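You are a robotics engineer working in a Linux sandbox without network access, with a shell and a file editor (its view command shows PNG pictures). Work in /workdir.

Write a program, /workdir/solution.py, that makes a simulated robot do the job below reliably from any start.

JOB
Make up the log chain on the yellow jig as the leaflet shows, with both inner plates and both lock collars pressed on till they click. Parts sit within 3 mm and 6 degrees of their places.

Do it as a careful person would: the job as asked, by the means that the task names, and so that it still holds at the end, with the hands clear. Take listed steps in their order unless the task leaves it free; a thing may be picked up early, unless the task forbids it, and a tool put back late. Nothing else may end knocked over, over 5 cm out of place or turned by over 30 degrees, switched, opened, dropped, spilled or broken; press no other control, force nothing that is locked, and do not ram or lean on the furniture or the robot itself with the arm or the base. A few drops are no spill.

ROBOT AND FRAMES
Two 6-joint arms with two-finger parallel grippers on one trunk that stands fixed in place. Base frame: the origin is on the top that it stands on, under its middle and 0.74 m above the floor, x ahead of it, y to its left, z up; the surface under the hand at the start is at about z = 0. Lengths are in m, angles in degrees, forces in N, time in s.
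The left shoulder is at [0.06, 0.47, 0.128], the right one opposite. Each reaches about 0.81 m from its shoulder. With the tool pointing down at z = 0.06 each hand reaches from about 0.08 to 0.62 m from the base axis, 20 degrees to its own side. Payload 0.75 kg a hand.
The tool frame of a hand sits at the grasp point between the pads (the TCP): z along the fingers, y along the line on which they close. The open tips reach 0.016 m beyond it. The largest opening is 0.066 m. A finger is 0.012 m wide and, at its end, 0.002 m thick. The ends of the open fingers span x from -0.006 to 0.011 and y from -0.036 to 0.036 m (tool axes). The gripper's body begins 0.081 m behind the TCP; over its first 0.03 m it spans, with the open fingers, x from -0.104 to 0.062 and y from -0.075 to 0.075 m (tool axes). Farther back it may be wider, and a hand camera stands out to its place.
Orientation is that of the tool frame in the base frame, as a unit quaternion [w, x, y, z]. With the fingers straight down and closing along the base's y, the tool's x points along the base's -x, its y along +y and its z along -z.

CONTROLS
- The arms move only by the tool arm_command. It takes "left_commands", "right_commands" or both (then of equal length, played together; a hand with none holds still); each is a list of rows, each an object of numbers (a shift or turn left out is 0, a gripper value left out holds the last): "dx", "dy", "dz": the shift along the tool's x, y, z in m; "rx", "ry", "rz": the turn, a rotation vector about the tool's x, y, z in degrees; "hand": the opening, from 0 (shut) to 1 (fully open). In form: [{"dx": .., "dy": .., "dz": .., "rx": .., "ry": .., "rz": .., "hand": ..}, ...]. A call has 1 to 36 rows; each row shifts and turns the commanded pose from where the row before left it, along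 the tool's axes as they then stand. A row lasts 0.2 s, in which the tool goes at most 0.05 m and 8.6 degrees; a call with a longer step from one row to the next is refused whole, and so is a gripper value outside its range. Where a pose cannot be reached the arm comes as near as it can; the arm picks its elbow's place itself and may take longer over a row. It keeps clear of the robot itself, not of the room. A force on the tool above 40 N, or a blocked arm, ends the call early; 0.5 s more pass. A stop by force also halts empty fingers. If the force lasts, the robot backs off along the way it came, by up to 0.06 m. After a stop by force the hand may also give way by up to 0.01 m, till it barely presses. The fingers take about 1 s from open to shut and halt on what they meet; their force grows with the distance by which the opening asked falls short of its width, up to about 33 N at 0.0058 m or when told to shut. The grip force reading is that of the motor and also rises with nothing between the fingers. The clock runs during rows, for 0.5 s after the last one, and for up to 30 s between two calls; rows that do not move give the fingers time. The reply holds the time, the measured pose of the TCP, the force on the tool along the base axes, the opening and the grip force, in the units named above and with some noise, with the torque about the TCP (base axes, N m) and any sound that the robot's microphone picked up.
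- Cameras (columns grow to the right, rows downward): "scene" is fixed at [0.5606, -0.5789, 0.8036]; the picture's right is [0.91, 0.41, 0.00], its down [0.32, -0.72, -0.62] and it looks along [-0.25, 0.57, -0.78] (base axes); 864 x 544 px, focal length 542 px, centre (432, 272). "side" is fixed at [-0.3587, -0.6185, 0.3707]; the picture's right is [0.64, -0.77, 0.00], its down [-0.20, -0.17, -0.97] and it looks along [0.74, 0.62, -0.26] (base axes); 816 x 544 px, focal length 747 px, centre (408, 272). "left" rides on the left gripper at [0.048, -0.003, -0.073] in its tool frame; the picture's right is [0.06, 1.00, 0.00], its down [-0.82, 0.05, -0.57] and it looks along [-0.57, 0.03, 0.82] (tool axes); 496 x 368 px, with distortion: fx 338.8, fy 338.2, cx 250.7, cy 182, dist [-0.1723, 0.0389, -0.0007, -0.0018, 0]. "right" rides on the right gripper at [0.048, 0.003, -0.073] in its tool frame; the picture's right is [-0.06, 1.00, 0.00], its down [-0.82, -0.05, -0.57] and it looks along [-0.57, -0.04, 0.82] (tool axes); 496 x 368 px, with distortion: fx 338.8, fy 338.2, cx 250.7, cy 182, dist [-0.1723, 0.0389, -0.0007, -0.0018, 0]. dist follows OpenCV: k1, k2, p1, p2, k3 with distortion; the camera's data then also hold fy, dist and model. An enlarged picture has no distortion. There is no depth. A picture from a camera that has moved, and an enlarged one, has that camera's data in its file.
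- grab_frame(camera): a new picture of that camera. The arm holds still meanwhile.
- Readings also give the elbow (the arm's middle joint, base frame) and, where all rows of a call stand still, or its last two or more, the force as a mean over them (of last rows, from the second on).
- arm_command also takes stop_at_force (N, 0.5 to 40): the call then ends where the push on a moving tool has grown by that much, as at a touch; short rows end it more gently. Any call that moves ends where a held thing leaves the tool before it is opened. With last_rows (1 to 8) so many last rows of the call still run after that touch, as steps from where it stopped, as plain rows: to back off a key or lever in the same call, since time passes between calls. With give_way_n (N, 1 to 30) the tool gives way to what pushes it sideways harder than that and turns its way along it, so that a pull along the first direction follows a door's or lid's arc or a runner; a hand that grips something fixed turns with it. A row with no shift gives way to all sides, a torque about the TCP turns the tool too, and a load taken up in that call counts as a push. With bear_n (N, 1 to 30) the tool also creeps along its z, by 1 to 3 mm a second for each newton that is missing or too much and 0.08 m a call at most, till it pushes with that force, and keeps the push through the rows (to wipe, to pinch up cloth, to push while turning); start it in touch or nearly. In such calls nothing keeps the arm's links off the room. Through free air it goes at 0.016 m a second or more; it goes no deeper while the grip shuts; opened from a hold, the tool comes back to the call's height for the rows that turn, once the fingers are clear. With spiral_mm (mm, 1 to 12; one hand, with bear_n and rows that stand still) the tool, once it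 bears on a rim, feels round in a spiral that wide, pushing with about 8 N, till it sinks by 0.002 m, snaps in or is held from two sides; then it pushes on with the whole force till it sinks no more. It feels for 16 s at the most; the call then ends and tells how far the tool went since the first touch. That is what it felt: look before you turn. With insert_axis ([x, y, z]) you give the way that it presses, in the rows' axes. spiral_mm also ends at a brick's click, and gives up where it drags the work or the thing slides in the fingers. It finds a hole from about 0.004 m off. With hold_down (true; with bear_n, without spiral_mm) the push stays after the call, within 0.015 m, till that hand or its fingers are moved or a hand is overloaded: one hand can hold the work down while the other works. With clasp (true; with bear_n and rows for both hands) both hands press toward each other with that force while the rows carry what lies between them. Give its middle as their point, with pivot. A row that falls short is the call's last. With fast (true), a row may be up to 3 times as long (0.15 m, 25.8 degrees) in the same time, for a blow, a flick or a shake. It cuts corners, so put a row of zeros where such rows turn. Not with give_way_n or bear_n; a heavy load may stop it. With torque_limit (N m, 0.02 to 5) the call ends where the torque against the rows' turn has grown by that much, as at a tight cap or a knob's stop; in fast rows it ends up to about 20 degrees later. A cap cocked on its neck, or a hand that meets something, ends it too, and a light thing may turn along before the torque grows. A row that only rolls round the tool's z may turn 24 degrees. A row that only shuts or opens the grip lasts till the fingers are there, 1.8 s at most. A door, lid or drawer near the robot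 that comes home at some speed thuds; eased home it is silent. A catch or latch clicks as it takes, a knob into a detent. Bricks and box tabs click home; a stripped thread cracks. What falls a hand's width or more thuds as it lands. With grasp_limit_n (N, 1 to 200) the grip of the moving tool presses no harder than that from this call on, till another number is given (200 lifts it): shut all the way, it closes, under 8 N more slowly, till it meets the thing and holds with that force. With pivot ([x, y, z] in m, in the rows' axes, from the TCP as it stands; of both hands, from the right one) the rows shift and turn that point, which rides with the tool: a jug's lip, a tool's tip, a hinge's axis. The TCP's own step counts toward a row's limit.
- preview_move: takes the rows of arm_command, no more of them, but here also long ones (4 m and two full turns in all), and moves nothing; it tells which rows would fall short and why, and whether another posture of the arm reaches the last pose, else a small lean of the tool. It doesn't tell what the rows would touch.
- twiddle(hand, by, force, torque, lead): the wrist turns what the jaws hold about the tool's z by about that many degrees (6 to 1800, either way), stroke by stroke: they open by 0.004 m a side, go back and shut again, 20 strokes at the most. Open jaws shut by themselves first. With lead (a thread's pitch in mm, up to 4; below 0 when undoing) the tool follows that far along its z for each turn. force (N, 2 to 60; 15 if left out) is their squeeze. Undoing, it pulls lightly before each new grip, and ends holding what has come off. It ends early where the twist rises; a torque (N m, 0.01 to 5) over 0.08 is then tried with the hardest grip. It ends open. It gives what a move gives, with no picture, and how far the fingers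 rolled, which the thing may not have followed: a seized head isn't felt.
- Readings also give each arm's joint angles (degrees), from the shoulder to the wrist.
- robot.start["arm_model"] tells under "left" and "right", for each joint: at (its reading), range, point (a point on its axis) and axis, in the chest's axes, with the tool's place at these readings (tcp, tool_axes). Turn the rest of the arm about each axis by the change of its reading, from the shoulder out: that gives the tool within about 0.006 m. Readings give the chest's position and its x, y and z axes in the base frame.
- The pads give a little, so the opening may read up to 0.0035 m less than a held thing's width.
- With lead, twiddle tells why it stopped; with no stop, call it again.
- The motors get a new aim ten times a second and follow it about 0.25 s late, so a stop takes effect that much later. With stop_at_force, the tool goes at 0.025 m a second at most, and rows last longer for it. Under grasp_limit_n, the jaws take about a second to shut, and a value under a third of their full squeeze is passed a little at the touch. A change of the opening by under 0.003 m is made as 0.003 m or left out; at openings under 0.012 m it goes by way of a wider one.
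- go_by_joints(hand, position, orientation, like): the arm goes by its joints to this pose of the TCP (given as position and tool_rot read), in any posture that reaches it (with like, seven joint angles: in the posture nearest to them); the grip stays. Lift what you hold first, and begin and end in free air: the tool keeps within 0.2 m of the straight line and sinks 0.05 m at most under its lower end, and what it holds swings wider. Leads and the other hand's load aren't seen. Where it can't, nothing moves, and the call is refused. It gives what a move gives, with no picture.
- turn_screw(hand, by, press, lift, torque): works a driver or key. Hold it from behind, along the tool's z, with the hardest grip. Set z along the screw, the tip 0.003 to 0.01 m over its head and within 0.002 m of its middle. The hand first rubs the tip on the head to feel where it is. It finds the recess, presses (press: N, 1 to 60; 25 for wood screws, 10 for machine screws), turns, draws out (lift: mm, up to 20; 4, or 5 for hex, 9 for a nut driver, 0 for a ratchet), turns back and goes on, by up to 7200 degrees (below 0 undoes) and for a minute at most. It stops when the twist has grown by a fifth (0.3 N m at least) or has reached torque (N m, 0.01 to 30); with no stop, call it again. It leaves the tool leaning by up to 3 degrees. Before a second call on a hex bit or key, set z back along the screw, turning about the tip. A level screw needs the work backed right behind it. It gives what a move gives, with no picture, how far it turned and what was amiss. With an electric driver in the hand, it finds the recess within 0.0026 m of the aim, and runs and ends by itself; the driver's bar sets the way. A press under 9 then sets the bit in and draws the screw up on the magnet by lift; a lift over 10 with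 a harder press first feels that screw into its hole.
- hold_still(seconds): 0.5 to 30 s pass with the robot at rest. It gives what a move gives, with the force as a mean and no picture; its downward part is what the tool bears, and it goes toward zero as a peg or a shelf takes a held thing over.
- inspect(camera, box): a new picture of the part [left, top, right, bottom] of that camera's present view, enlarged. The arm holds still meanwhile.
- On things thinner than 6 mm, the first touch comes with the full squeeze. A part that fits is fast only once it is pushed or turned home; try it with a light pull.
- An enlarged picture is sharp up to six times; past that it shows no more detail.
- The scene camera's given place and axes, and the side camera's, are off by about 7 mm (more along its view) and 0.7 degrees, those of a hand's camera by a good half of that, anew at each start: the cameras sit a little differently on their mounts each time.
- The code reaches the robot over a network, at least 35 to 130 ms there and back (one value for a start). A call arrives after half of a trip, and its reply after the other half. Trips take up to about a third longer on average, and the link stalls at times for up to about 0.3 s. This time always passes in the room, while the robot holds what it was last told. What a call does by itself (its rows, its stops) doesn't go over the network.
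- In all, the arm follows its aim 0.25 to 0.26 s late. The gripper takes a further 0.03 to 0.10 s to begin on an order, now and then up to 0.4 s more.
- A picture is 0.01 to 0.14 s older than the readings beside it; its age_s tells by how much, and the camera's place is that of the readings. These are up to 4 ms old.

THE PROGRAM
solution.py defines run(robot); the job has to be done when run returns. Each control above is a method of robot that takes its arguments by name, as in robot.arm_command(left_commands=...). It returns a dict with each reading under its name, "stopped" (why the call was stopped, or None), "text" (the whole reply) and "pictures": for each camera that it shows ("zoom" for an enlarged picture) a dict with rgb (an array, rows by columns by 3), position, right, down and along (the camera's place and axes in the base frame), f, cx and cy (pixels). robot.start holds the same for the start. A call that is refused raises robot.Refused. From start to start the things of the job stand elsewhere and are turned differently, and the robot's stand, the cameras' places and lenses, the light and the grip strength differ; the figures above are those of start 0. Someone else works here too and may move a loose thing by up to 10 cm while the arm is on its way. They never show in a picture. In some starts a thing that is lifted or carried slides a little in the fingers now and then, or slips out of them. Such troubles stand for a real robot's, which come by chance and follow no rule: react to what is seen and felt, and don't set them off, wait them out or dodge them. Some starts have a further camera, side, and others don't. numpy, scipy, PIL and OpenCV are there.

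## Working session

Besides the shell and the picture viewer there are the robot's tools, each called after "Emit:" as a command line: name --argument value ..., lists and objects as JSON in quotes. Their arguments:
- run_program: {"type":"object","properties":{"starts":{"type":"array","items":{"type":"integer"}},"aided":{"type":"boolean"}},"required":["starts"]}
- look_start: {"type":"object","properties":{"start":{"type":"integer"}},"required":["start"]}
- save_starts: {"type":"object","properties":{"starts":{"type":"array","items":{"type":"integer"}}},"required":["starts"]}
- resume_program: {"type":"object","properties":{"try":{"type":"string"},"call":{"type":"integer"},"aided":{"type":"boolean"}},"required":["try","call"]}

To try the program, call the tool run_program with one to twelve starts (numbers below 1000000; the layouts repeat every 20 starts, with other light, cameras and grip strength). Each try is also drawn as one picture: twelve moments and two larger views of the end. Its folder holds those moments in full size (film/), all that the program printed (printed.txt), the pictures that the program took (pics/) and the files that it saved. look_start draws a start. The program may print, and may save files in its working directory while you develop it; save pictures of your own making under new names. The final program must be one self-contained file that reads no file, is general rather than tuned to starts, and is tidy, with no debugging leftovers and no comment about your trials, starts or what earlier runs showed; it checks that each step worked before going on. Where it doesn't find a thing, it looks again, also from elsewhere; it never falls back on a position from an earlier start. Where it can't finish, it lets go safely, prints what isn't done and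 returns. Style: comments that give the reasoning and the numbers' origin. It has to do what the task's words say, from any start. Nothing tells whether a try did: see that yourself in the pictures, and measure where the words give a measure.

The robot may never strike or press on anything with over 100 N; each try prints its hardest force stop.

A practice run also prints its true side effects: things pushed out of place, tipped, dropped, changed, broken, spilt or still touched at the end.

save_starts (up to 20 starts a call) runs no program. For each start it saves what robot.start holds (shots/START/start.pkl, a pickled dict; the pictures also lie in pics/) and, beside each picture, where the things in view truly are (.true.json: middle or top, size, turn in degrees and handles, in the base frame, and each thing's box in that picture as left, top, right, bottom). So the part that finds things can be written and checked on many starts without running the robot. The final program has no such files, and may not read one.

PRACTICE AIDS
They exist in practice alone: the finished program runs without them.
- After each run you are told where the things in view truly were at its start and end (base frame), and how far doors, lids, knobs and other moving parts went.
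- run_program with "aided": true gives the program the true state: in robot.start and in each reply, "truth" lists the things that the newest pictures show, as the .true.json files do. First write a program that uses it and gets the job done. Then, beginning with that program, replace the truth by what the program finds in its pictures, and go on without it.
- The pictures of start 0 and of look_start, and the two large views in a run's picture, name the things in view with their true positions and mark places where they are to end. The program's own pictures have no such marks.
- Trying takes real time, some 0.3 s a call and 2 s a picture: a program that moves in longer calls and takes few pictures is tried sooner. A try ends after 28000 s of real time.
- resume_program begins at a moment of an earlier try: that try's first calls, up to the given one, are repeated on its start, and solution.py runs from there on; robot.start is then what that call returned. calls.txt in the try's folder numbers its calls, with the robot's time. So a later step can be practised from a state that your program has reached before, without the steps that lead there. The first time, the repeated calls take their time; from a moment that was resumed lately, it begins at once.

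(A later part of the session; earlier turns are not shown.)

Emit:
run_program --starts '[20,21,22,26,29,32,33,36,23,31,28,39]' --aided true

```text
start 20: the program ran to its end; ended at 1021 s after 566 calls; force stops 0; side effects: none; picture: runs/019_start20/film.png
truly, at the start (base frame, m): pin link middle [0.292, 0.239, 0.029], turned 111.0 degrees; bush link middle [0.221, 0.017, 0.017], turned -17.0 degrees; chain roller middle [0.255, 0.151, 0.013], turned -65.0 degrees; chain roller middle [0.249, -0.104, 0.013], turned 117.0 degrees; brass shim middle [0.425, 0.149, 0.001], turned 105.0 degrees; bush link middle [0.456, 0.321, 0.017], turned -108.0 degrees; chain roller middle [0.461, -0.157, 0.013], turned 146.0 degrees; chain roller middle [0.171, -0.07, 0.013], turned 158.0 degrees; brass shim middle [0.276, -0.181, 0.001], turned -152.0 degrees; spur plate middle [0.428, -0.261, 0.014], turned -91.0 degrees; inner plate middle [0.195, -0.229, 0.002], turned -62.0 degrees; lock collar middle [0.439, -0.061, 0.006], turned -81.0 degrees; inner plate middle [0.355, -0.26, 0.014], turned -90.0 degrees; lock collar middle [0.461, -0.352, 0.006], turned 8.0 degrees; sanding arbor middle [0.305, -0.43, 0.061], turned -90.0 degrees; pilot drill middle [0.305, -0.49, 0.059], turned 90.0 degrees
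truly, at the end (base frame, m): pin link middle [0.355, -0.025, 0.041], turned -90.0 degrees; bush link middle [0.355, -0.091, 0.033], turned 90.0 degrees; chain roller middle [0.356, 0.074, 0.033], turned -60.0 degrees; chain roller middle [0.355, -0.124, 0.033], turned 106.0 degrees; brass shim middle [0.355, 0.008, 0.052], turned -31.0 degrees; bush link middle [0.355, 0.041, 0.033], turned 90.0 degrees; chain roller middle [0.354, -0.059, 0.033], turned 147.0 degrees; chain roller middle [0.355, 0.008, 0.033], turned 142.0 degrees; brass shim middle [0.355, -0.059, 0.052], turned -145.0 degrees; spur plate middle [0.367, -0.025, 0.055], turned -90.0 degrees; inner plate middle [0.355, -0.091, 0.049], turned -89.0 degrees; lock collar middle [0.355, 0.008, 0.063], turned -67.0 degrees; inner plate middle [0.355, 0.041, 0.049], turned 90.0 degrees; lock collar middle [0.355, -0.058, 0.063], turned 55.0 degrees; pilot drill middle [0.305, -0.49, 0.059], turned 90.0 degrees; sanding arbor middle [0.305, -0.43, 0.061], turned -90.0 degrees
bush link: stopped in row 6 (left hand): the held thing left the tool; the commanded pose is now the measured one
roller: it isn't between the fingers
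The chain is made up; both inner plates and both collars have clicked.
real 2088 cpu 129

start 21: the program ran to its end; ended at 1096 s after 609 calls; force stops 0; side effects: none; picture: runs/019_start21/film.png
truly, at the start (base frame, m): pin link middle [0.17, 0.367, 0.029], turned -85.0 degrees; bush link middle [0.116, 0.106, 0.017], turned -83.0 degrees; chain roller middle [0.528, 0.332, 0.013], turned -26.0 degrees; chain roller middle [0.321, 0.28, 0.013], turned -140.0 degrees; brass shim middle [0.468, 0.214, 0.001], turned 115.0 degrees; bush link middle [0.412, 0.292, 0.017], turned 164.0 degrees; chain roller middle [0.173, 0.045, 0.013], turned -57.0 degrees; chain roller middle [0.184, 0.199, 0.013], turned 22.0 degrees; brass shim middle [0.246, -0.01, 0.001], turned -63.0 degrees; spur plate middle [0.459, -0.156, 0.014], turned -95.0 degrees; inner plate middle [0.227, -0.15, 0.002], turned -91.0 degrees; lock collar middle [0.455, 0.008, 0.006], turned 120.0 degrees; inner plate middle [0.353, -0.155, 0.014], turned -88.0 degrees; lock collar middle [0.436, -0.072, 0.006], turned 16.0 degrees; sanding arbor middle [0.305, -0.33, 0.061], turned -90.0 degrees; leaflet middle [0.643, 0.068, 0.133], turned -90.0 degrees
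truly, at the end (base frame, m): pin link middle [0.355, 0.074, 0.041], turned 90.0 degrees; bush link middle [0.355, 0.009, 0.033], turned -90.0 degrees; chain roller middle [0.355, 0.042, 0.033], turned -52.0 degrees; chain roller middle [0.355, 0.174, 0.033], turned -142.0 degrees; brass shim middle [0.355, 0.042, 0.052], turned 126.0 degrees; bush link middle [0.355, 0.141, 0.033], turned -90.0 degrees; chain roller middle [0.355, -0.024, 0.033], turned 123.0 degrees; chain roller middle [0.354, 0.108, 0.033], turned 36.0 degrees; brass shim middle [0.354, 0.108, 0.052], turned -36.0 degrees; spur plate middle [0.367, 0.075, 0.055], turned -90.0 degrees; inner plate middle [0.355, 0.009, 0.049], turned -90.0 degrees; lock collar middle [0.355, 0.107, 0.063], turned 137.0 degrees; inner plate middle [0.355, 0.141, 0.049], turned -90.0 degrees; lock collar middle [0.355, 0.041, 0.063], turned -44.0 degrees; pilot drill middle [0.305, -0.39, 0.059], turned 90.0 degrees; thumb screw middle [0.305, -0.44, 0.034], turned 90.0 degrees
bush link: it isn't between the fingers
lock collar: it stops 3 mm short
lock collar: it stops 4 mm short
lock collar: it stops 3 mm short
The chain is made up; both inner plates and both collars have clicked.
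real 2367 cpu 125

start 22: the program ran to its end; ended at 1643 s after 717 calls; force stops 0; side effects: none; picture: runs/019_start22/film.png
truly, at the start (base frame, m): pin link middle [0.322, 0.211, 0.029], turned -139.0 degrees; bush link middle [0.44, 0.246, 0.017], turned -68.0 degrees; chain roller middle [0.425, 0.039, 0.013], turned -135.0 degrees; chain roller middle [0.25, 0.093, 0.013], turned 94.0 degrees; brass shim middle [0.184, -0.054, 0.001], turned 144.0 degrees; bush link middle [0.194, 0.267, 0.017], turned 63.0 degrees; chain roller middle [0.429, -0.167, 0.013], turned -98.0 degrees; chain roller middle [0.183, 0.073, 0.013], turned 6.0 degrees; brass shim middle [0.131, -0.014, 0.001], turned 23.0 degrees; spur plate middle [0.474, -0.257, 0.014], turned -76.0 degrees; inner plate middle [0.179, -0.258, 0.002], turned -71.0 degrees; lock collar middle [0.479, -0.058, 0.006], turned -63.0 degrees; inner plate middle [0.264, -0.265, 0.014], turned -88.0 degrees; lock collar middle [0.491, -0.142, 0.006], turned 61.0 degrees; sanding arbor middle [0.305, -0.43, 0.061], turned -90.0 degrees; pilot drill middle [0.305, -0.49, 0.059], turned 90.0 degrees
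truly, at the end (base frame, m): pin link middle [0.355, -0.026, 0.041], turned 89.0 degrees; bush link middle [0.355, 0.041, 0.033], turned -89.0 degrees; chain roller middle [0.42, 0.007, 0.013], turned -133.0 degrees; chain roller middle [0.241, 0.105, 0.013], turned 44.0 degrees; brass shim middle [0.184, -0.054, 0.001], turned 144.0 degrees; bush link middle [0.355, -0.091, 0.033], turned -90.0 degrees; chain roller middle [0.429, -0.167, 0.013], turned -98.0 degrees; chain roller middle [0.412, 0.092, 0.013], turned 60.0 degrees; brass shim middle [0.131, -0.014, 0.001], turned 23.0 degrees; spur plate middle [0.474, -0.257, 0.014], turned -76.0 degrees; inner plate middle [0.179, -0.258, 0.002], turned -71.0 degrees; lock collar middle [0.479, -0.058, 0.006], turned -63.0 degrees; inner plate middle [0.264, -0.265, 0.014], turned -88.0 degrees; lock collar middle [0.491, -0.142, 0.006], turned 61.0 degrees; pilot drill middle [0.305, -0.49, 0.059], turned 90.0 degrees; sanding arbor middle [0.305, -0.43, 0.061], turned -90.0 degrees
bush link: stopped in row 24 (left hand): the arm was blocked (upper arm on something outside); the commanded pose is now the measured one
bush link: it can't be held over its place
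bush link: it can't be held over its place
bush link: it can't be held over its place
bush link: it can't be held over its place
bush link: it can't be held over its place
bush link: it can't be held over its place
bush link: it can't be held over its place
bush link: it can't be held over its place
bush link: it can't be held over its place
bush link: the fingers closed to 0 mm
bush link: the fingers closed to 0 mm
bush link: the fingers closed to 0 mm
bush link: the fingers closed to 0 mm
roller: the fingers closed to 0 mm
roller: it can't be held over its place
roller: the fingers closed to 0 mm
roller: a pose was out of reach
roller: a pose was out of reach
roller: a pose was out of reach
roller: a pose was out of reach
roller: a pose was out of reach
roller: a pose was out of reach
roller: a pose was out of reach
roller: a pose was out of reach
roller: a pose was out of reach
Giving up: a pose was out of reach. Not done: roller, inner plate, shim, spur plate, lock collar.
left hand: a pose was out of reach
left hand: a pose was out of reach
left hand: a pose was out of reach
right hand: a pose was out of reach
right hand: a pose was out of reach
right hand: a pose was out of reach
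real 2968 cpu 118

start 26: the program ran to its end; ended at 859 s after 489 calls; force stops 0; side effects: none; picture: runs/019_start26/film.png
truly, at the start (base frame, m): pin link middle [0.104, 0.093, 0.029], turned -28.0 degrees; bush link middle [0.339, 0.241, 0.017], turned -53.0 degrees; chain roller middle [0.14, -0.079, 0.013], turned -173.0 degrees; chain roller middle [0.204, 0.104, 0.013], turned 71.0 degrees; brass shim middle [0.256, -0.056, 0.001], turned 138.0 degrees; bush link middle [0.112, 0.264, 0.017], turned 175.0 degrees; chain roller middle [0.201, -0.045, 0.013], turned 158.0 degrees; chain roller middle [0.101, -0.135, 0.013], turned -173.0 degrees; brass shim middle [0.138, 0.201, 0.001], turned -44.0 degrees; spur plate middle [0.388, -0.202, 0.014], turned -89.0 degrees; inner plate middle [0.217, -0.256, 0.012], turned -118.0 degrees; lock collar middle [0.379, 0.159, 0.006], turned -137.0 degrees; inner plate middle [0.323, -0.209, 0.014], turned -92.0 degrees; lock collar middle [0.466, -0.281, 0.006], turned -86.0 degrees; leaflet middle [0.571, 0.031, 0.133], turned -96.0 degrees; sanding arbor middle [0.255, -0.38, 0.061], turned -90.0 degrees
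truly, at the end (base frame, m): pin link middle [0.305, 0.024, 0.041], turned 91.0 degrees; bush link middle [0.304, 0.091, 0.033], turned -91.0 degrees; chain roller middle [0.306, -0.008, 0.033], turned 145.0 degrees; chain roller middle [0.304, 0.058, 0.033], turned 71.0 degrees; brass shim middle [0.306, -0.008, 0.052], turned 17.0 degrees; bush link middle [0.306, -0.041, 0.033], turned -91.0 degrees; chain roller middle [0.305, -0.075, 0.033], turned 142.0 degrees; chain roller middle [0.304, 0.124, 0.033], turned -94.0 degrees; brass shim middle [0.304, 0.057, 0.052], turned -35.0 degrees; spur plate middle [0.317, 0.025, 0.055], turned -89.0 degrees; inner plate middle [0.304, 0.091, 0.049], turned 89.0 degrees; lock collar middle [0.304, 0.057, 0.063], turned -149.0 degrees; inner plate middle [0.306, -0.041, 0.049], turned -91.0 degrees; lock collar middle [0.306, -0.009, 0.063], turned -84.0 degrees; pilot drill middle [0.255, -0.44, 0.059], turned 90.0 degrees; thumb screw middle [0.255, -0.49, 0.034], turned 90.0 degrees
The chain is made up; both inner plates and both collars have clicked.
real 1822 cpu 105

start 29: the program ran to its end; ended at 1055 s after 565 calls; force stops 0; side effects: none; picture: runs/019_start29/film.png
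truly, at the start (base frame, m): pin link middle [0.531, 0.335, 0.029], turned 83.0 degrees; bush link middle [0.174, 0.314, 0.017], turned -70.0 degrees; chain roller middle [0.182, -0.033, 0.013], turned 25.0 degrees; chain roller middle [0.256, -0.071, 0.013], turned -149.0 degrees; brass shim middle [0.168, 0.128, 0.001], turned 40.0 degrees; bush link middle [0.446, 0.299, 0.017], turned 103.0 degrees; chain roller middle [0.499, -0.082, 0.013], turned -86.0 degrees; chain roller middle [0.461, -0.007, 0.013], turned 5.0 degrees; brass shim middle [0.233, 0.053, 0.001], turned -102.0 degrees; spur plate middle [0.439, -0.202, 0.014], turned -90.0 degrees; inner plate middle [0.257, -0.211, 0.014], turned -73.0 degrees; lock collar middle [0.505, -0.018, 0.006], turned 72.0 degrees; inner plate middle [0.333, -0.213, 0.014], turned -81.0 degrees; lock collar middle [0.429, -0.066, 0.006], turned 37.0 degrees; sanding arbor middle [0.305, -0.38, 0.061], turned -90.0 degrees; pilot drill middle [0.305, -0.44, 0.059], turned 90.0 degrees
truly, at the end (base frame, m): pin link middle [0.354, 0.025, 0.041], turned 90.0 degrees; bush link middle [0.355, -0.041, 0.033], turned 91.0 degrees; chain roller middle [0.354, -0.008, 0.033], turned -16.0 degrees; chain roller middle [0.356, -0.074, 0.033], turned -147.0 degrees; brass shim middle [0.355, 0.058, 0.052], turned 56.0 degrees; bush link middle [0.354, 0.091, 0.033], turned 90.0 degrees; chain roller middle [0.354, 0.124, 0.033], turned -38.0 degrees; chain roller middle [0.354, 0.058, 0.033], turned 23.0 degrees; brass shim middle [0.354, -0.008, 0.052], turned -57.0 degrees; spur plate middle [0.366, 0.025, 0.055], turned -90.0 degrees; inner plate middle [0.354, 0.091, 0.049], turned -90.0 degrees; lock collar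 middle [0.354, 0.058, 0.063], turned 85.0 degrees; inner plate middle [0.355, -0.041, 0.049], turned -89.0 degrees; lock collar middle [0.354, -0.008, 0.063], turned -85.0 degrees; pilot drill middle [0.305, -0.44, 0.059], turned 90.0 degrees; thumb screw middle [0.305, -0.49, 0.034], turned 90.0 degrees
The chain is made up; both inner plates and both collars have clicked.
real 2082 cpu 148

start 32: the program ran to its end; ended at 945 s after 533 calls; force stops 0; side effects: none; picture: runs/019_start32/film.png
truly, at the start (base frame, m): pin link middle [0.223, 0.229, 0.029], turned -8.0 degrees; bush link middle [0.214, -0.023, 0.017], turned 152.0 degrees; chain roller middle [0.404, 0.419, 0.013], turned 45.0 degrees; chain roller middle [0.288, 0.118, 0.013], turned -140.0 degrees; brass shim middle [0.415, 0.26, 0.001], turned 70.0 degrees; bush link middle [0.514, 0.397, 0.017], turned 63.0 degrees; chain roller middle [0.157, -0.199, 0.013], turned -111.0 degrees; chain roller middle [0.432, 0.167, 0.013], turned 176.0 degrees; brass shim middle [0.431, 0.109, 0.001], turned 126.0 degrees; spur plate middle [0.433, -0.159, 0.014], turned -96.0 degrees; inner plate middle [0.304, -0.138, 0.012], turned -90.0 degrees; lock collar middle [0.489, 0.26, 0.006], turned 122.0 degrees; inner plate middle [0.355, -0.16, 0.014], turned -90.0 degrees; lock collar middle [0.434, -0.04, 0.006], turned -19.0 degrees; sanding arbor middle [0.305, -0.33, 0.061], turned -90.0 degrees; pilot drill middle [0.305, -0.39, 0.059], turned 90.0 degrees
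truly, at the end (base frame, m): pin link middle [0.354, 0.076, 0.041], turned 90.0 degrees; bush link middle [0.354, 0.009, 0.033], turned -89.0 degrees; chain roller middle [0.354, 0.042, 0.033], turned 33.0 degrees; chain roller middle [0.354, 0.109, 0.033], turned -118.0 degrees; brass shim middle [0.354, 0.109, 0.052], turned 56.0 degrees; bush link middle [0.355, 0.141, 0.033], turned 90.0 degrees; chain roller middle [0.355, -0.024, 0.033], turned 146.0 degrees; chain roller middle [0.354, 0.175, 0.033], turned 175.0 degrees; brass shim middle [0.354, 0.042, 0.052], turned 81.0 degrees; spur plate middle [0.366, 0.076, 0.055], turned -90.0 degrees; inner plate middle [0.355, 0.141, 0.049], turned -90.0 degrees; lock collar middle [0.354, 0.043, 0.063], turned 78.0 degrees; inner plate middle [0.354, 0.009, 0.049], turned -89.0 degrees; lock collar middle [0.354, 0.109, 0.063], turned 28.0 degrees; pilot drill middle [0.305, -0.39, 0.059], turned 90.0 degrees; thumb screw middle [0.305, -0.44, 0.034], turned 90.0 degrees
roller: it isn't between the fingers
The chain is made up; both inner plates and both collars have clicked.
real 1928 cpu 108

start 33: the program ran to its end; ended at 891 s after 515 calls; force stops 0; side effects: none; picture: runs/019_start33/film.png
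truly, at the start (base frame, m): pin link middle [0.436, 0.324, 0.029], turned 63.0 degrees; bush link middle [0.248, 0.152, 0.017], turned 95.0 degrees; chain roller middle [0.159, 0.082, 0.013], turned 86.0 degrees; chain roller middle [0.212, 0.02, 0.013], turned -59.0 degrees; brass shim middle [0.379, 0.221, 0.001], turned -40.0 degrees; bush link middle [0.125, 0.27, 0.017], turned -88.0 degrees; chain roller middle [0.13, -0.204, 0.013], turned 142.0 degrees; chain roller middle [0.208, -0.068, 0.013], turned -96.0 degrees; brass shim middle [0.272, -0.078, 0.001], turned -81.0 degrees; spur plate middle [0.454, -0.205, 0.014], turned -87.0 degrees; inner plate middle [0.247, -0.233, 0.013], turned -95.0 degrees; lock collar middle [0.421, 0.003, 0.006], turned -17.0 degrees; inner plate middle [0.386, -0.209, 0.014], turned -96.0 degrees; lock collar middle [0.445, -0.06, 0.006], turned 145.0 degrees; sanding arbor middle [0.305, -0.38, 0.061], turned -90.0 degrees; leaflet middle [0.618, -0.105, 0.133], turned -96.0 degrees
truly, at the end (base frame, m): pin link middle [0.354, 0.024, 0.041], turned 90.0 degrees; bush link middle [0.354, 0.091, 0.033], turned 89.0 degrees; chain roller middle [0.354, 0.058, 0.033], turned 133.0 degrees; chain roller middle [0.355, -0.075, 0.033], turned -70.0 degrees; brass shim middle [0.354, 0.058, 0.052], turned -69.0 degrees; bush link middle [0.355, -0.041, 0.033], turned 91.0 degrees; chain roller middle [0.355, -0.009, 0.033], turned 116.0 degrees; chain roller middle [0.355, 0.124, 0.033], turned -48.0 degrees; brass shim middle [0.355, -0.009, 0.052], turned -93.0 degrees; spur plate middle [0.367, 0.024, 0.055], turned -90.0 degrees; inner plate middle [0.354, 0.091, 0.049], turned -91.0 degrees; lock collar middle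 [0.354, 0.057, 0.063], turned -75.0 degrees; inner plate middle [0.355, -0.041, 0.049], turned -89.0 degrees; lock collar middle [0.354, -0.009, 0.063], turned 160.0 degrees; pilot drill middle [0.305, -0.44, 0.059], turned 90.0 degrees; thumb screw middle [0.305, -0.49, 0.034], turned 90.0 degrees
inner plate: stopped in row 6 (left hand): the held thing left the tool; the commanded pose is now the measured one
The chain is made up; both inner plates and both collars have clicked.
real 1871 cpu 98

start 36: the program ran to its end; ended at 1003 s after 543 calls; force stops 0; side effects: none; picture: runs/019_start36/film.png
truly, at the start (base frame, m): pin link middle [0.26, 0.312, 0.029], turned 91.0 degrees; bush link middle [0.148, -0.013, 0.017], turned 31.0 degrees; chain roller middle [0.248, -0.042, 0.013], turned -48.0 degrees; chain roller middle [0.379, 0.238, 0.013], turned 21.0 degrees; brass shim middle [0.476, 0.17, 0.001], turned 5.0 degrees; bush link middle [0.482, 0.298, 0.017], turned 59.0 degrees; chain roller middle [0.198, -0.096, 0.013], turned 145.0 degrees; chain roller middle [0.468, -0.097, 0.013], turned -176.0 degrees; brass shim middle [0.188, 0.136, 0.001], turned 65.0 degrees; spur plate middle [0.534, -0.203, 0.002], turned -96.0 degrees; inner plate middle [0.306, -0.203, 0.014], turned -91.0 degrees; lock collar middle [0.413, 0.147, 0.006], turned 143.0 degrees; inner plate middle [0.381, -0.21, 0.014], turned -95.0 degrees; lock collar middle [0.449, -0.007, 0.006], turned -126.0 degrees; sanding arbor middle [0.305, -0.38, 0.061], turned -90.0 degrees; pilot drill middle [0.305, -0.44, 0.059], turned 90.0 degrees
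truly, at the end (base frame, m): pin link middle [0.355, 0.024, 0.041], turned 91.0 degrees; bush link middle [0.355, -0.041, 0.033], turned 90.0 degrees; chain roller middle [0.356, -0.075, 0.033], turned -63.0 degrees; chain roller middle [0.354, 0.057, 0.033], turned 5.0 degrees; brass shim middle [0.354, -0.009, 0.052], turned -9.0 degrees; bush link middle [0.355, 0.09, 0.033], turned 90.0 degrees; chain roller middle [0.355, -0.009, 0.033], turned 131.0 degrees; chain roller middle [0.355, 0.123, 0.033], turned -7.0 degrees; brass shim middle [0.354, 0.057, 0.052], turned 70.0 degrees; spur plate middle [0.367, 0.024, 0.055], turned -89.0 degrees; inner plate middle [0.355, -0.041, 0.049], turned -90.0 degrees; lock collar middle [0.354, 0.057, 0.063], turned 100.0 degrees; inner plate middle [0.355, 0.09, 0.049], turned -90.0 degrees; lock collar middle [0.355, -0.009, 0.063], turned 175.0 degrees; pilot drill middle [0.305, -0.44, 0.059], turned 90.0 degrees; thumb screw middle [0.305, -0.49, 0.034], turned 90.0 degrees
bush link: it isn't between the fingers
The chain is made up; both inner plates and both collars have clicked.
real 2027 cpu 101

start 23: the program ran to its end; ended at 1194 s after 664 calls; force stops 0; side effects: none; picture: runs/019_start23/film.png
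truly, at the start (base frame, m): pin link middle [0.047, 0.238, 0.029], turned -172.0 degrees; bush link middle [0.12, -0.032, 0.017], turned 76.0 degrees; chain roller middle [0.437, 0.312, 0.013], turned 41.0 degrees; chain roller middle [0.204, 0.278, 0.013], turned 24.0 degrees; brass shim middle [0.45, 0.389, 0.001], turned -158.0 degrees; bush link middle [0.354, 0.301, 0.017], turned -110.0 degrees; chain roller middle [0.382, 0.169, 0.013], turned -161.0 degrees; chain roller middle [0.226, 0.032, 0.013], turned -130.0 degrees; brass shim middle [0.067, 0.167, 0.001], turned 137.0 degrees; spur plate middle [0.427, -0.183, 0.013], turned -89.0 degrees; inner plate middle [0.199, -0.095, 0.009], turned -89.0 degrees; lock collar middle [0.405, -0.008, 0.006], turned 98.0 degrees; inner plate middle [0.28, -0.2, 0.013], turned -91.0 degrees; lock collar middle [0.345, -0.093, 0.006], turned 173.0 degrees; sanding arbor middle [0.255, -0.33, 0.061], turned -90.0 degrees; leaflet middle [0.596, 0.082, 0.133], turned -91.0 degrees
truly, at the end (base frame, m): pin link middle [0.304, 0.075, 0.041], turned 90.0 degrees; bush link middle [0.305, 0.009, 0.033], turned 91.0 degrees; chain roller middle [0.304, 0.042, 0.033], turned 13.0 degrees; chain roller middle [0.304, 0.174, 0.033], turned 38.0 degrees; brass shim middle [0.304, 0.042, 0.052], turned 154.0 degrees; bush link middle [0.304, 0.141, 0.033], turned -90.0 degrees; chain roller middle [0.304, 0.108, 0.033], turned -172.0 degrees; chain roller middle [0.305, -0.024, 0.033], turned -144.0 degrees; brass shim middle [0.305, 0.107, 0.052], turned 137.0 degrees; spur plate middle [0.317, 0.075, 0.055], turned -90.0 degrees; inner plate middle [0.304, 0.141, 0.049], turned 90.0 degrees; lock collar middle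 [0.304, 0.108, 0.063], turned -81.0 degrees; inner plate middle [0.305, 0.009, 0.049], turned 91.0 degrees; lock collar middle [0.304, 0.042, 0.063], turned 172.0 degrees; pilot drill middle [0.255, -0.39, 0.059], turned 90.0 degrees; brass washer middle [0.385, -0.425, 0.014], turned 90.0 degrees
bush link: it stops 2 mm short
bush link: it stops 6 mm short
bush link: it stops 5 mm short
bush link: it stops 6 mm short
bush link: it stops 6 mm short
bush link: it stops 5 mm short
bush link: it stops 7 mm short
bush link: it stops 8 mm short
bush link: it stops 6 mm short
The chain is made up; both inner plates and both collars have clicked.
real 2240 cpu 97

start 31: the program ran to its end; ended at 920 s after 523 calls; force stops 0; side effects: none; picture: runs/019_start31/film.png
truly, at the start (base frame, m): pin link middle [0.227, 0.222, 0.029], turned 80.0 degrees; bush link middle [0.377, 0.358, 0.017], turned 64.0 degrees; chain roller middle [0.251, 0.134, 0.013], turned 80.0 degrees; chain roller middle [0.142, 0.256, 0.013], turned 31.0 degrees; brass shim middle [0.475, 0.132, 0.01], turned -14.0 degrees; bush link middle [0.457, 0.22, 0.017], turned 19.0 degrees; chain roller middle [0.42, 0.02, 0.013], turned -55.0 degrees; chain roller middle [0.246, 0.015, 0.013], turned -169.0 degrees; brass shim middle [0.352, 0.233, 0.001], turned 137.0 degrees; spur plate middle [0.447, -0.188, 0.013], turned -90.0 degrees; inner plate middle [0.216, -0.199, 0.002], turned -73.0 degrees; lock collar middle [0.506, -0.115, 0.006], turned 150.0 degrees; inner plate middle [0.369, -0.202, 0.014], turned -90.0 degrees; lock collar middle [0.394, -0.324, 0.006], turned -22.0 degrees; sanding arbor middle [0.305, -0.38, 0.061], turned -90.0 degrees; pilot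 drill middle [0.305, -0.44, 0.059], turned 90.0 degrees
truly, at the end (base frame, m): pin link middle [0.354, 0.024, 0.041], turned 90.0 degrees; bush link middle [0.354, 0.09, 0.033], turned 89.0 degrees; chain roller middle [0.355, 0.123, 0.033], turned 98.0 degrees; chain roller middle [0.353, 0.058, 0.033], turned 45.0 degrees; brass shim middle [0.355, -0.009, 0.052], turned -75.0 degrees; bush link middle [0.355, -0.041, 0.033], turned -90.0 degrees; chain roller middle [0.354, -0.009, 0.033], turned -71.0 degrees; chain roller middle [0.355, -0.075, 0.033], turned 175.0 degrees; brass shim middle [0.354, 0.057, 0.052], turned 123.0 degrees; spur plate middle [0.367, 0.024, 0.055], turned -90.0 degrees; inner plate middle [0.354, 0.09, 0.049], turned -91.0 degrees; lock collar middle [0.354, 0.057, 0.063], turned 161.0 degrees; inner plate middle [0.355, -0.041, 0.049], turned -90.0 degrees; lock collar middle [0.355, -0.009, 0.063], turned 156.0 degrees; pilot drill middle [0.305, -0.44, 0.059], turned 90.0 degrees; thumb screw middle [0.305, -0.49, 0.034], turned 90.0 degrees
The chain is made up; both inner plates and both collars have clicked.
real 1997 cpu 96

start 28: the program ran to its end; ended at 902 s after 525 calls; force stops 0; side effects: none; picture: runs/019_start28/film.png
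truly, at the start (base frame, m): pin link middle [0.24, 0.134, 0.029], turned -87.0 degrees; bush link middle [0.18, 0.239, 0.017], turned -1.0 degrees; chain roller middle [0.174, 0.314, 0.013], turned 74.0 degrees; chain roller middle [0.178, 0.011, 0.013], turned -85.0 degrees; brass shim middle [0.4, 0.204, 0.001], turned -30.0 degrees; bush link middle [0.466, 0.311, 0.017], turned 122.0 degrees; chain roller middle [0.434, -0.024, 0.013], turned -76.0 degrees; chain roller middle [0.286, 0.002, 0.013], turned -91.0 degrees; brass shim middle [0.372, 0.279, 0.001], turned 115.0 degrees; spur plate middle [0.447, -0.215, 0.014], turned -93.0 degrees; inner plate middle [0.232, -0.134, 0.002], turned -114.0 degrees; lock collar middle [0.485, -0.062, 0.006], turned -10.0 degrees; inner plate middle [0.355, -0.21, 0.014], turned -90.0 degrees; lock collar middle [0.373, -0.124, 0.006], turned 175.0 degrees; sanding arbor middle [0.305, -0.38, 0.061], turned -90.0 degrees; pilot drill middle [0.305, -0.44, 0.059], turned 90.0 degrees
truly, at the end (base frame, m): pin link middle [0.355, 0.025, 0.041], turned -90.0 degrees; bush link middle [0.355, 0.091, 0.033], turned 90.0 degrees; chain roller middle [0.354, 0.124, 0.033], turned 89.0 degrees; chain roller middle [0.355, -0.008, 0.033], turned -38.0 degrees; brass shim middle [0.354, -0.008, 0.052], turned -50.0 degrees; bush link middle [0.355, -0.041, 0.033], turned -90.0 degrees; chain roller middle [0.356, -0.074, 0.033], turned 43.0 degrees; chain roller middle [0.354, 0.058, 0.033], turned -90.0 degrees; brass shim middle [0.355, 0.057, 0.052], turned 80.0 degrees; spur plate middle [0.367, 0.025, 0.055], turned -90.0 degrees; inner plate middle [0.355, -0.041, 0.049], turned -90.0 degrees; lock collar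 middle [0.355, 0.058, 0.063], turned 5.0 degrees; inner plate middle [0.355, 0.091, 0.049], turned -90.0 degrees; lock collar middle [0.355, -0.008, 0.063], turned 158.0 degrees; pilot drill middle [0.305, -0.44, 0.059], turned 90.0 degrees; thumb screw middle [0.305, -0.49, 0.034], turned 90.0 degrees
pin link: it isn't between the fingers
The chain is made up; both inner plates and both collars have clicked.
real 1965 cpu 97

start 39: the program ran to its end; ended at 1047 s after 605 calls; force stops 2, the hardest at 48 N; side effects: none; picture: runs/019_start39/film.png
truly, at the start (base frame, m): pin link middle [0.389, 0.244, 0.029], turned 52.0 degrees; bush link middle [0.238, 0.201, 0.017], turned -14.0 degrees; chain roller middle [0.354, 0.163, 0.013], turned -6.0 degrees; chain roller middle [0.276, -0.059, 0.013], turned 150.0 degrees; brass shim middle [0.446, -0.177, 0.001], turned 108.0 degrees; bush link middle [0.432, 0.097, 0.017], turned -88.0 degrees; chain roller middle [0.505, -0.037, 0.013], turned 177.0 degrees; chain roller middle [0.221, -0.111, 0.013], turned 50.0 degrees; brass shim middle [0.311, 0.064, 0.008], turned -86.0 degrees; spur plate middle [0.46, -0.264, 0.014], turned -85.0 degrees; inner plate middle [0.251, -0.26, 0.009], turned -90.0 degrees; lock collar middle [0.466, 0.224, 0.006], turned -158.0 degrees; inner plate middle [0.364, -0.265, 0.014], turned -91.0 degrees; lock collar middle [0.45, -0.116, 0.006], turned -136.0 degrees; sanding arbor middle [0.305, -0.43, 0.061], turned -90.0 degrees; pilot drill middle [0.305, -0.49, 0.059], turned 90.0 degrees
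truly, at the end (base frame, m): pin link middle [0.355, -0.025, 0.041], turned -89.0 degrees; bush link middle [0.355, -0.091, 0.033], turned -90.0 degrees; chain roller middle [0.354, 0.074, 0.033], turned -18.0 degrees; chain roller middle [0.355, -0.124, 0.033], turned 136.0 degrees; brass shim middle [0.356, -0.058, 0.052], turned 128.0 degrees; bush link middle [0.355, 0.041, 0.033], turned 90.0 degrees; chain roller middle [0.355, 0.008, 0.033], turned -169.0 degrees; chain roller middle [0.356, -0.058, 0.033], turned 37.0 degrees; brass shim middle [0.354, 0.008, 0.052], turned 32.0 degrees; spur plate middle [0.367, -0.025, 0.055], turned -89.0 degrees; inner plate middle [0.355, 0.041, 0.049], turned -90.0 degrees; lock collar middle [0.354, 0.008, 0.063], turned 173.0 degrees; inner plate middle [0.355, -0.091, 0.049], turned -90.0 degrees; lock collar middle [0.356, -0.058, 0.063], turned -119.0 degrees; pilot drill middle [0.305, -0.49, 0.059], turned 90.0 degrees; sanding arbor middle [0.305, -0.43, 0.061], turned -90.0 degrees
inner plate: the fingers landed on something, 5 mm too high
inner plate: the fingers landed on something, 4 mm too high
inner plate: the fingers landed on something, 4 mm too high
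inner plate: stopped in row 8 (right hand): the force on the tool passed its limit at 48 N (the readings are from after the stop); the commanded pose is now the measured one
inner plate: the fingers landed on something, 5 mm too high
inner plate: the fingers landed on something, 5 mm too high
inner plate: the fingers landed on something, 4 mm too high
inner plate: stopped in row 8 (right hand): the force on the tool passed its limit at 48 N (the readings are from after the stop); the commanded pose is now the measured one
inner plate: the fingers landed on something, 5 mm too high
inner plate: the fingers landed on something, 5 mm too high
inner plate: the fingers landed on something, 5 mm too high
The chain is made up; both inner plates and both collars have clicked.
real 2061 cpu 122
```

```bash
cd /workdir; ls; wc -l src/*.py; ls runs | tail -20
```

```text
dev
mk.sh
old
pics
runs
shots
solution.py
src
start0
tmp
    95 src/a_geom.py
   431 src/b_vision.py
    62 src/c_kin.py
   189 src/d_parts.py
   350 src/e_arm.py
   202 src/f_find.py
   244 src/g_bench.py
   218 src/h_plan.py
   346 src/i_job.py
  2137 total
018_start17
018_start18
018_start19
018_start3
018_start4
018_start5
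018_start7
018_start8
019_start20
019_start21
019_start22
019_start23
019_start26
019_start28
019_start29
019_start31
019_start32
019_start33
019_start36
019_start39
```

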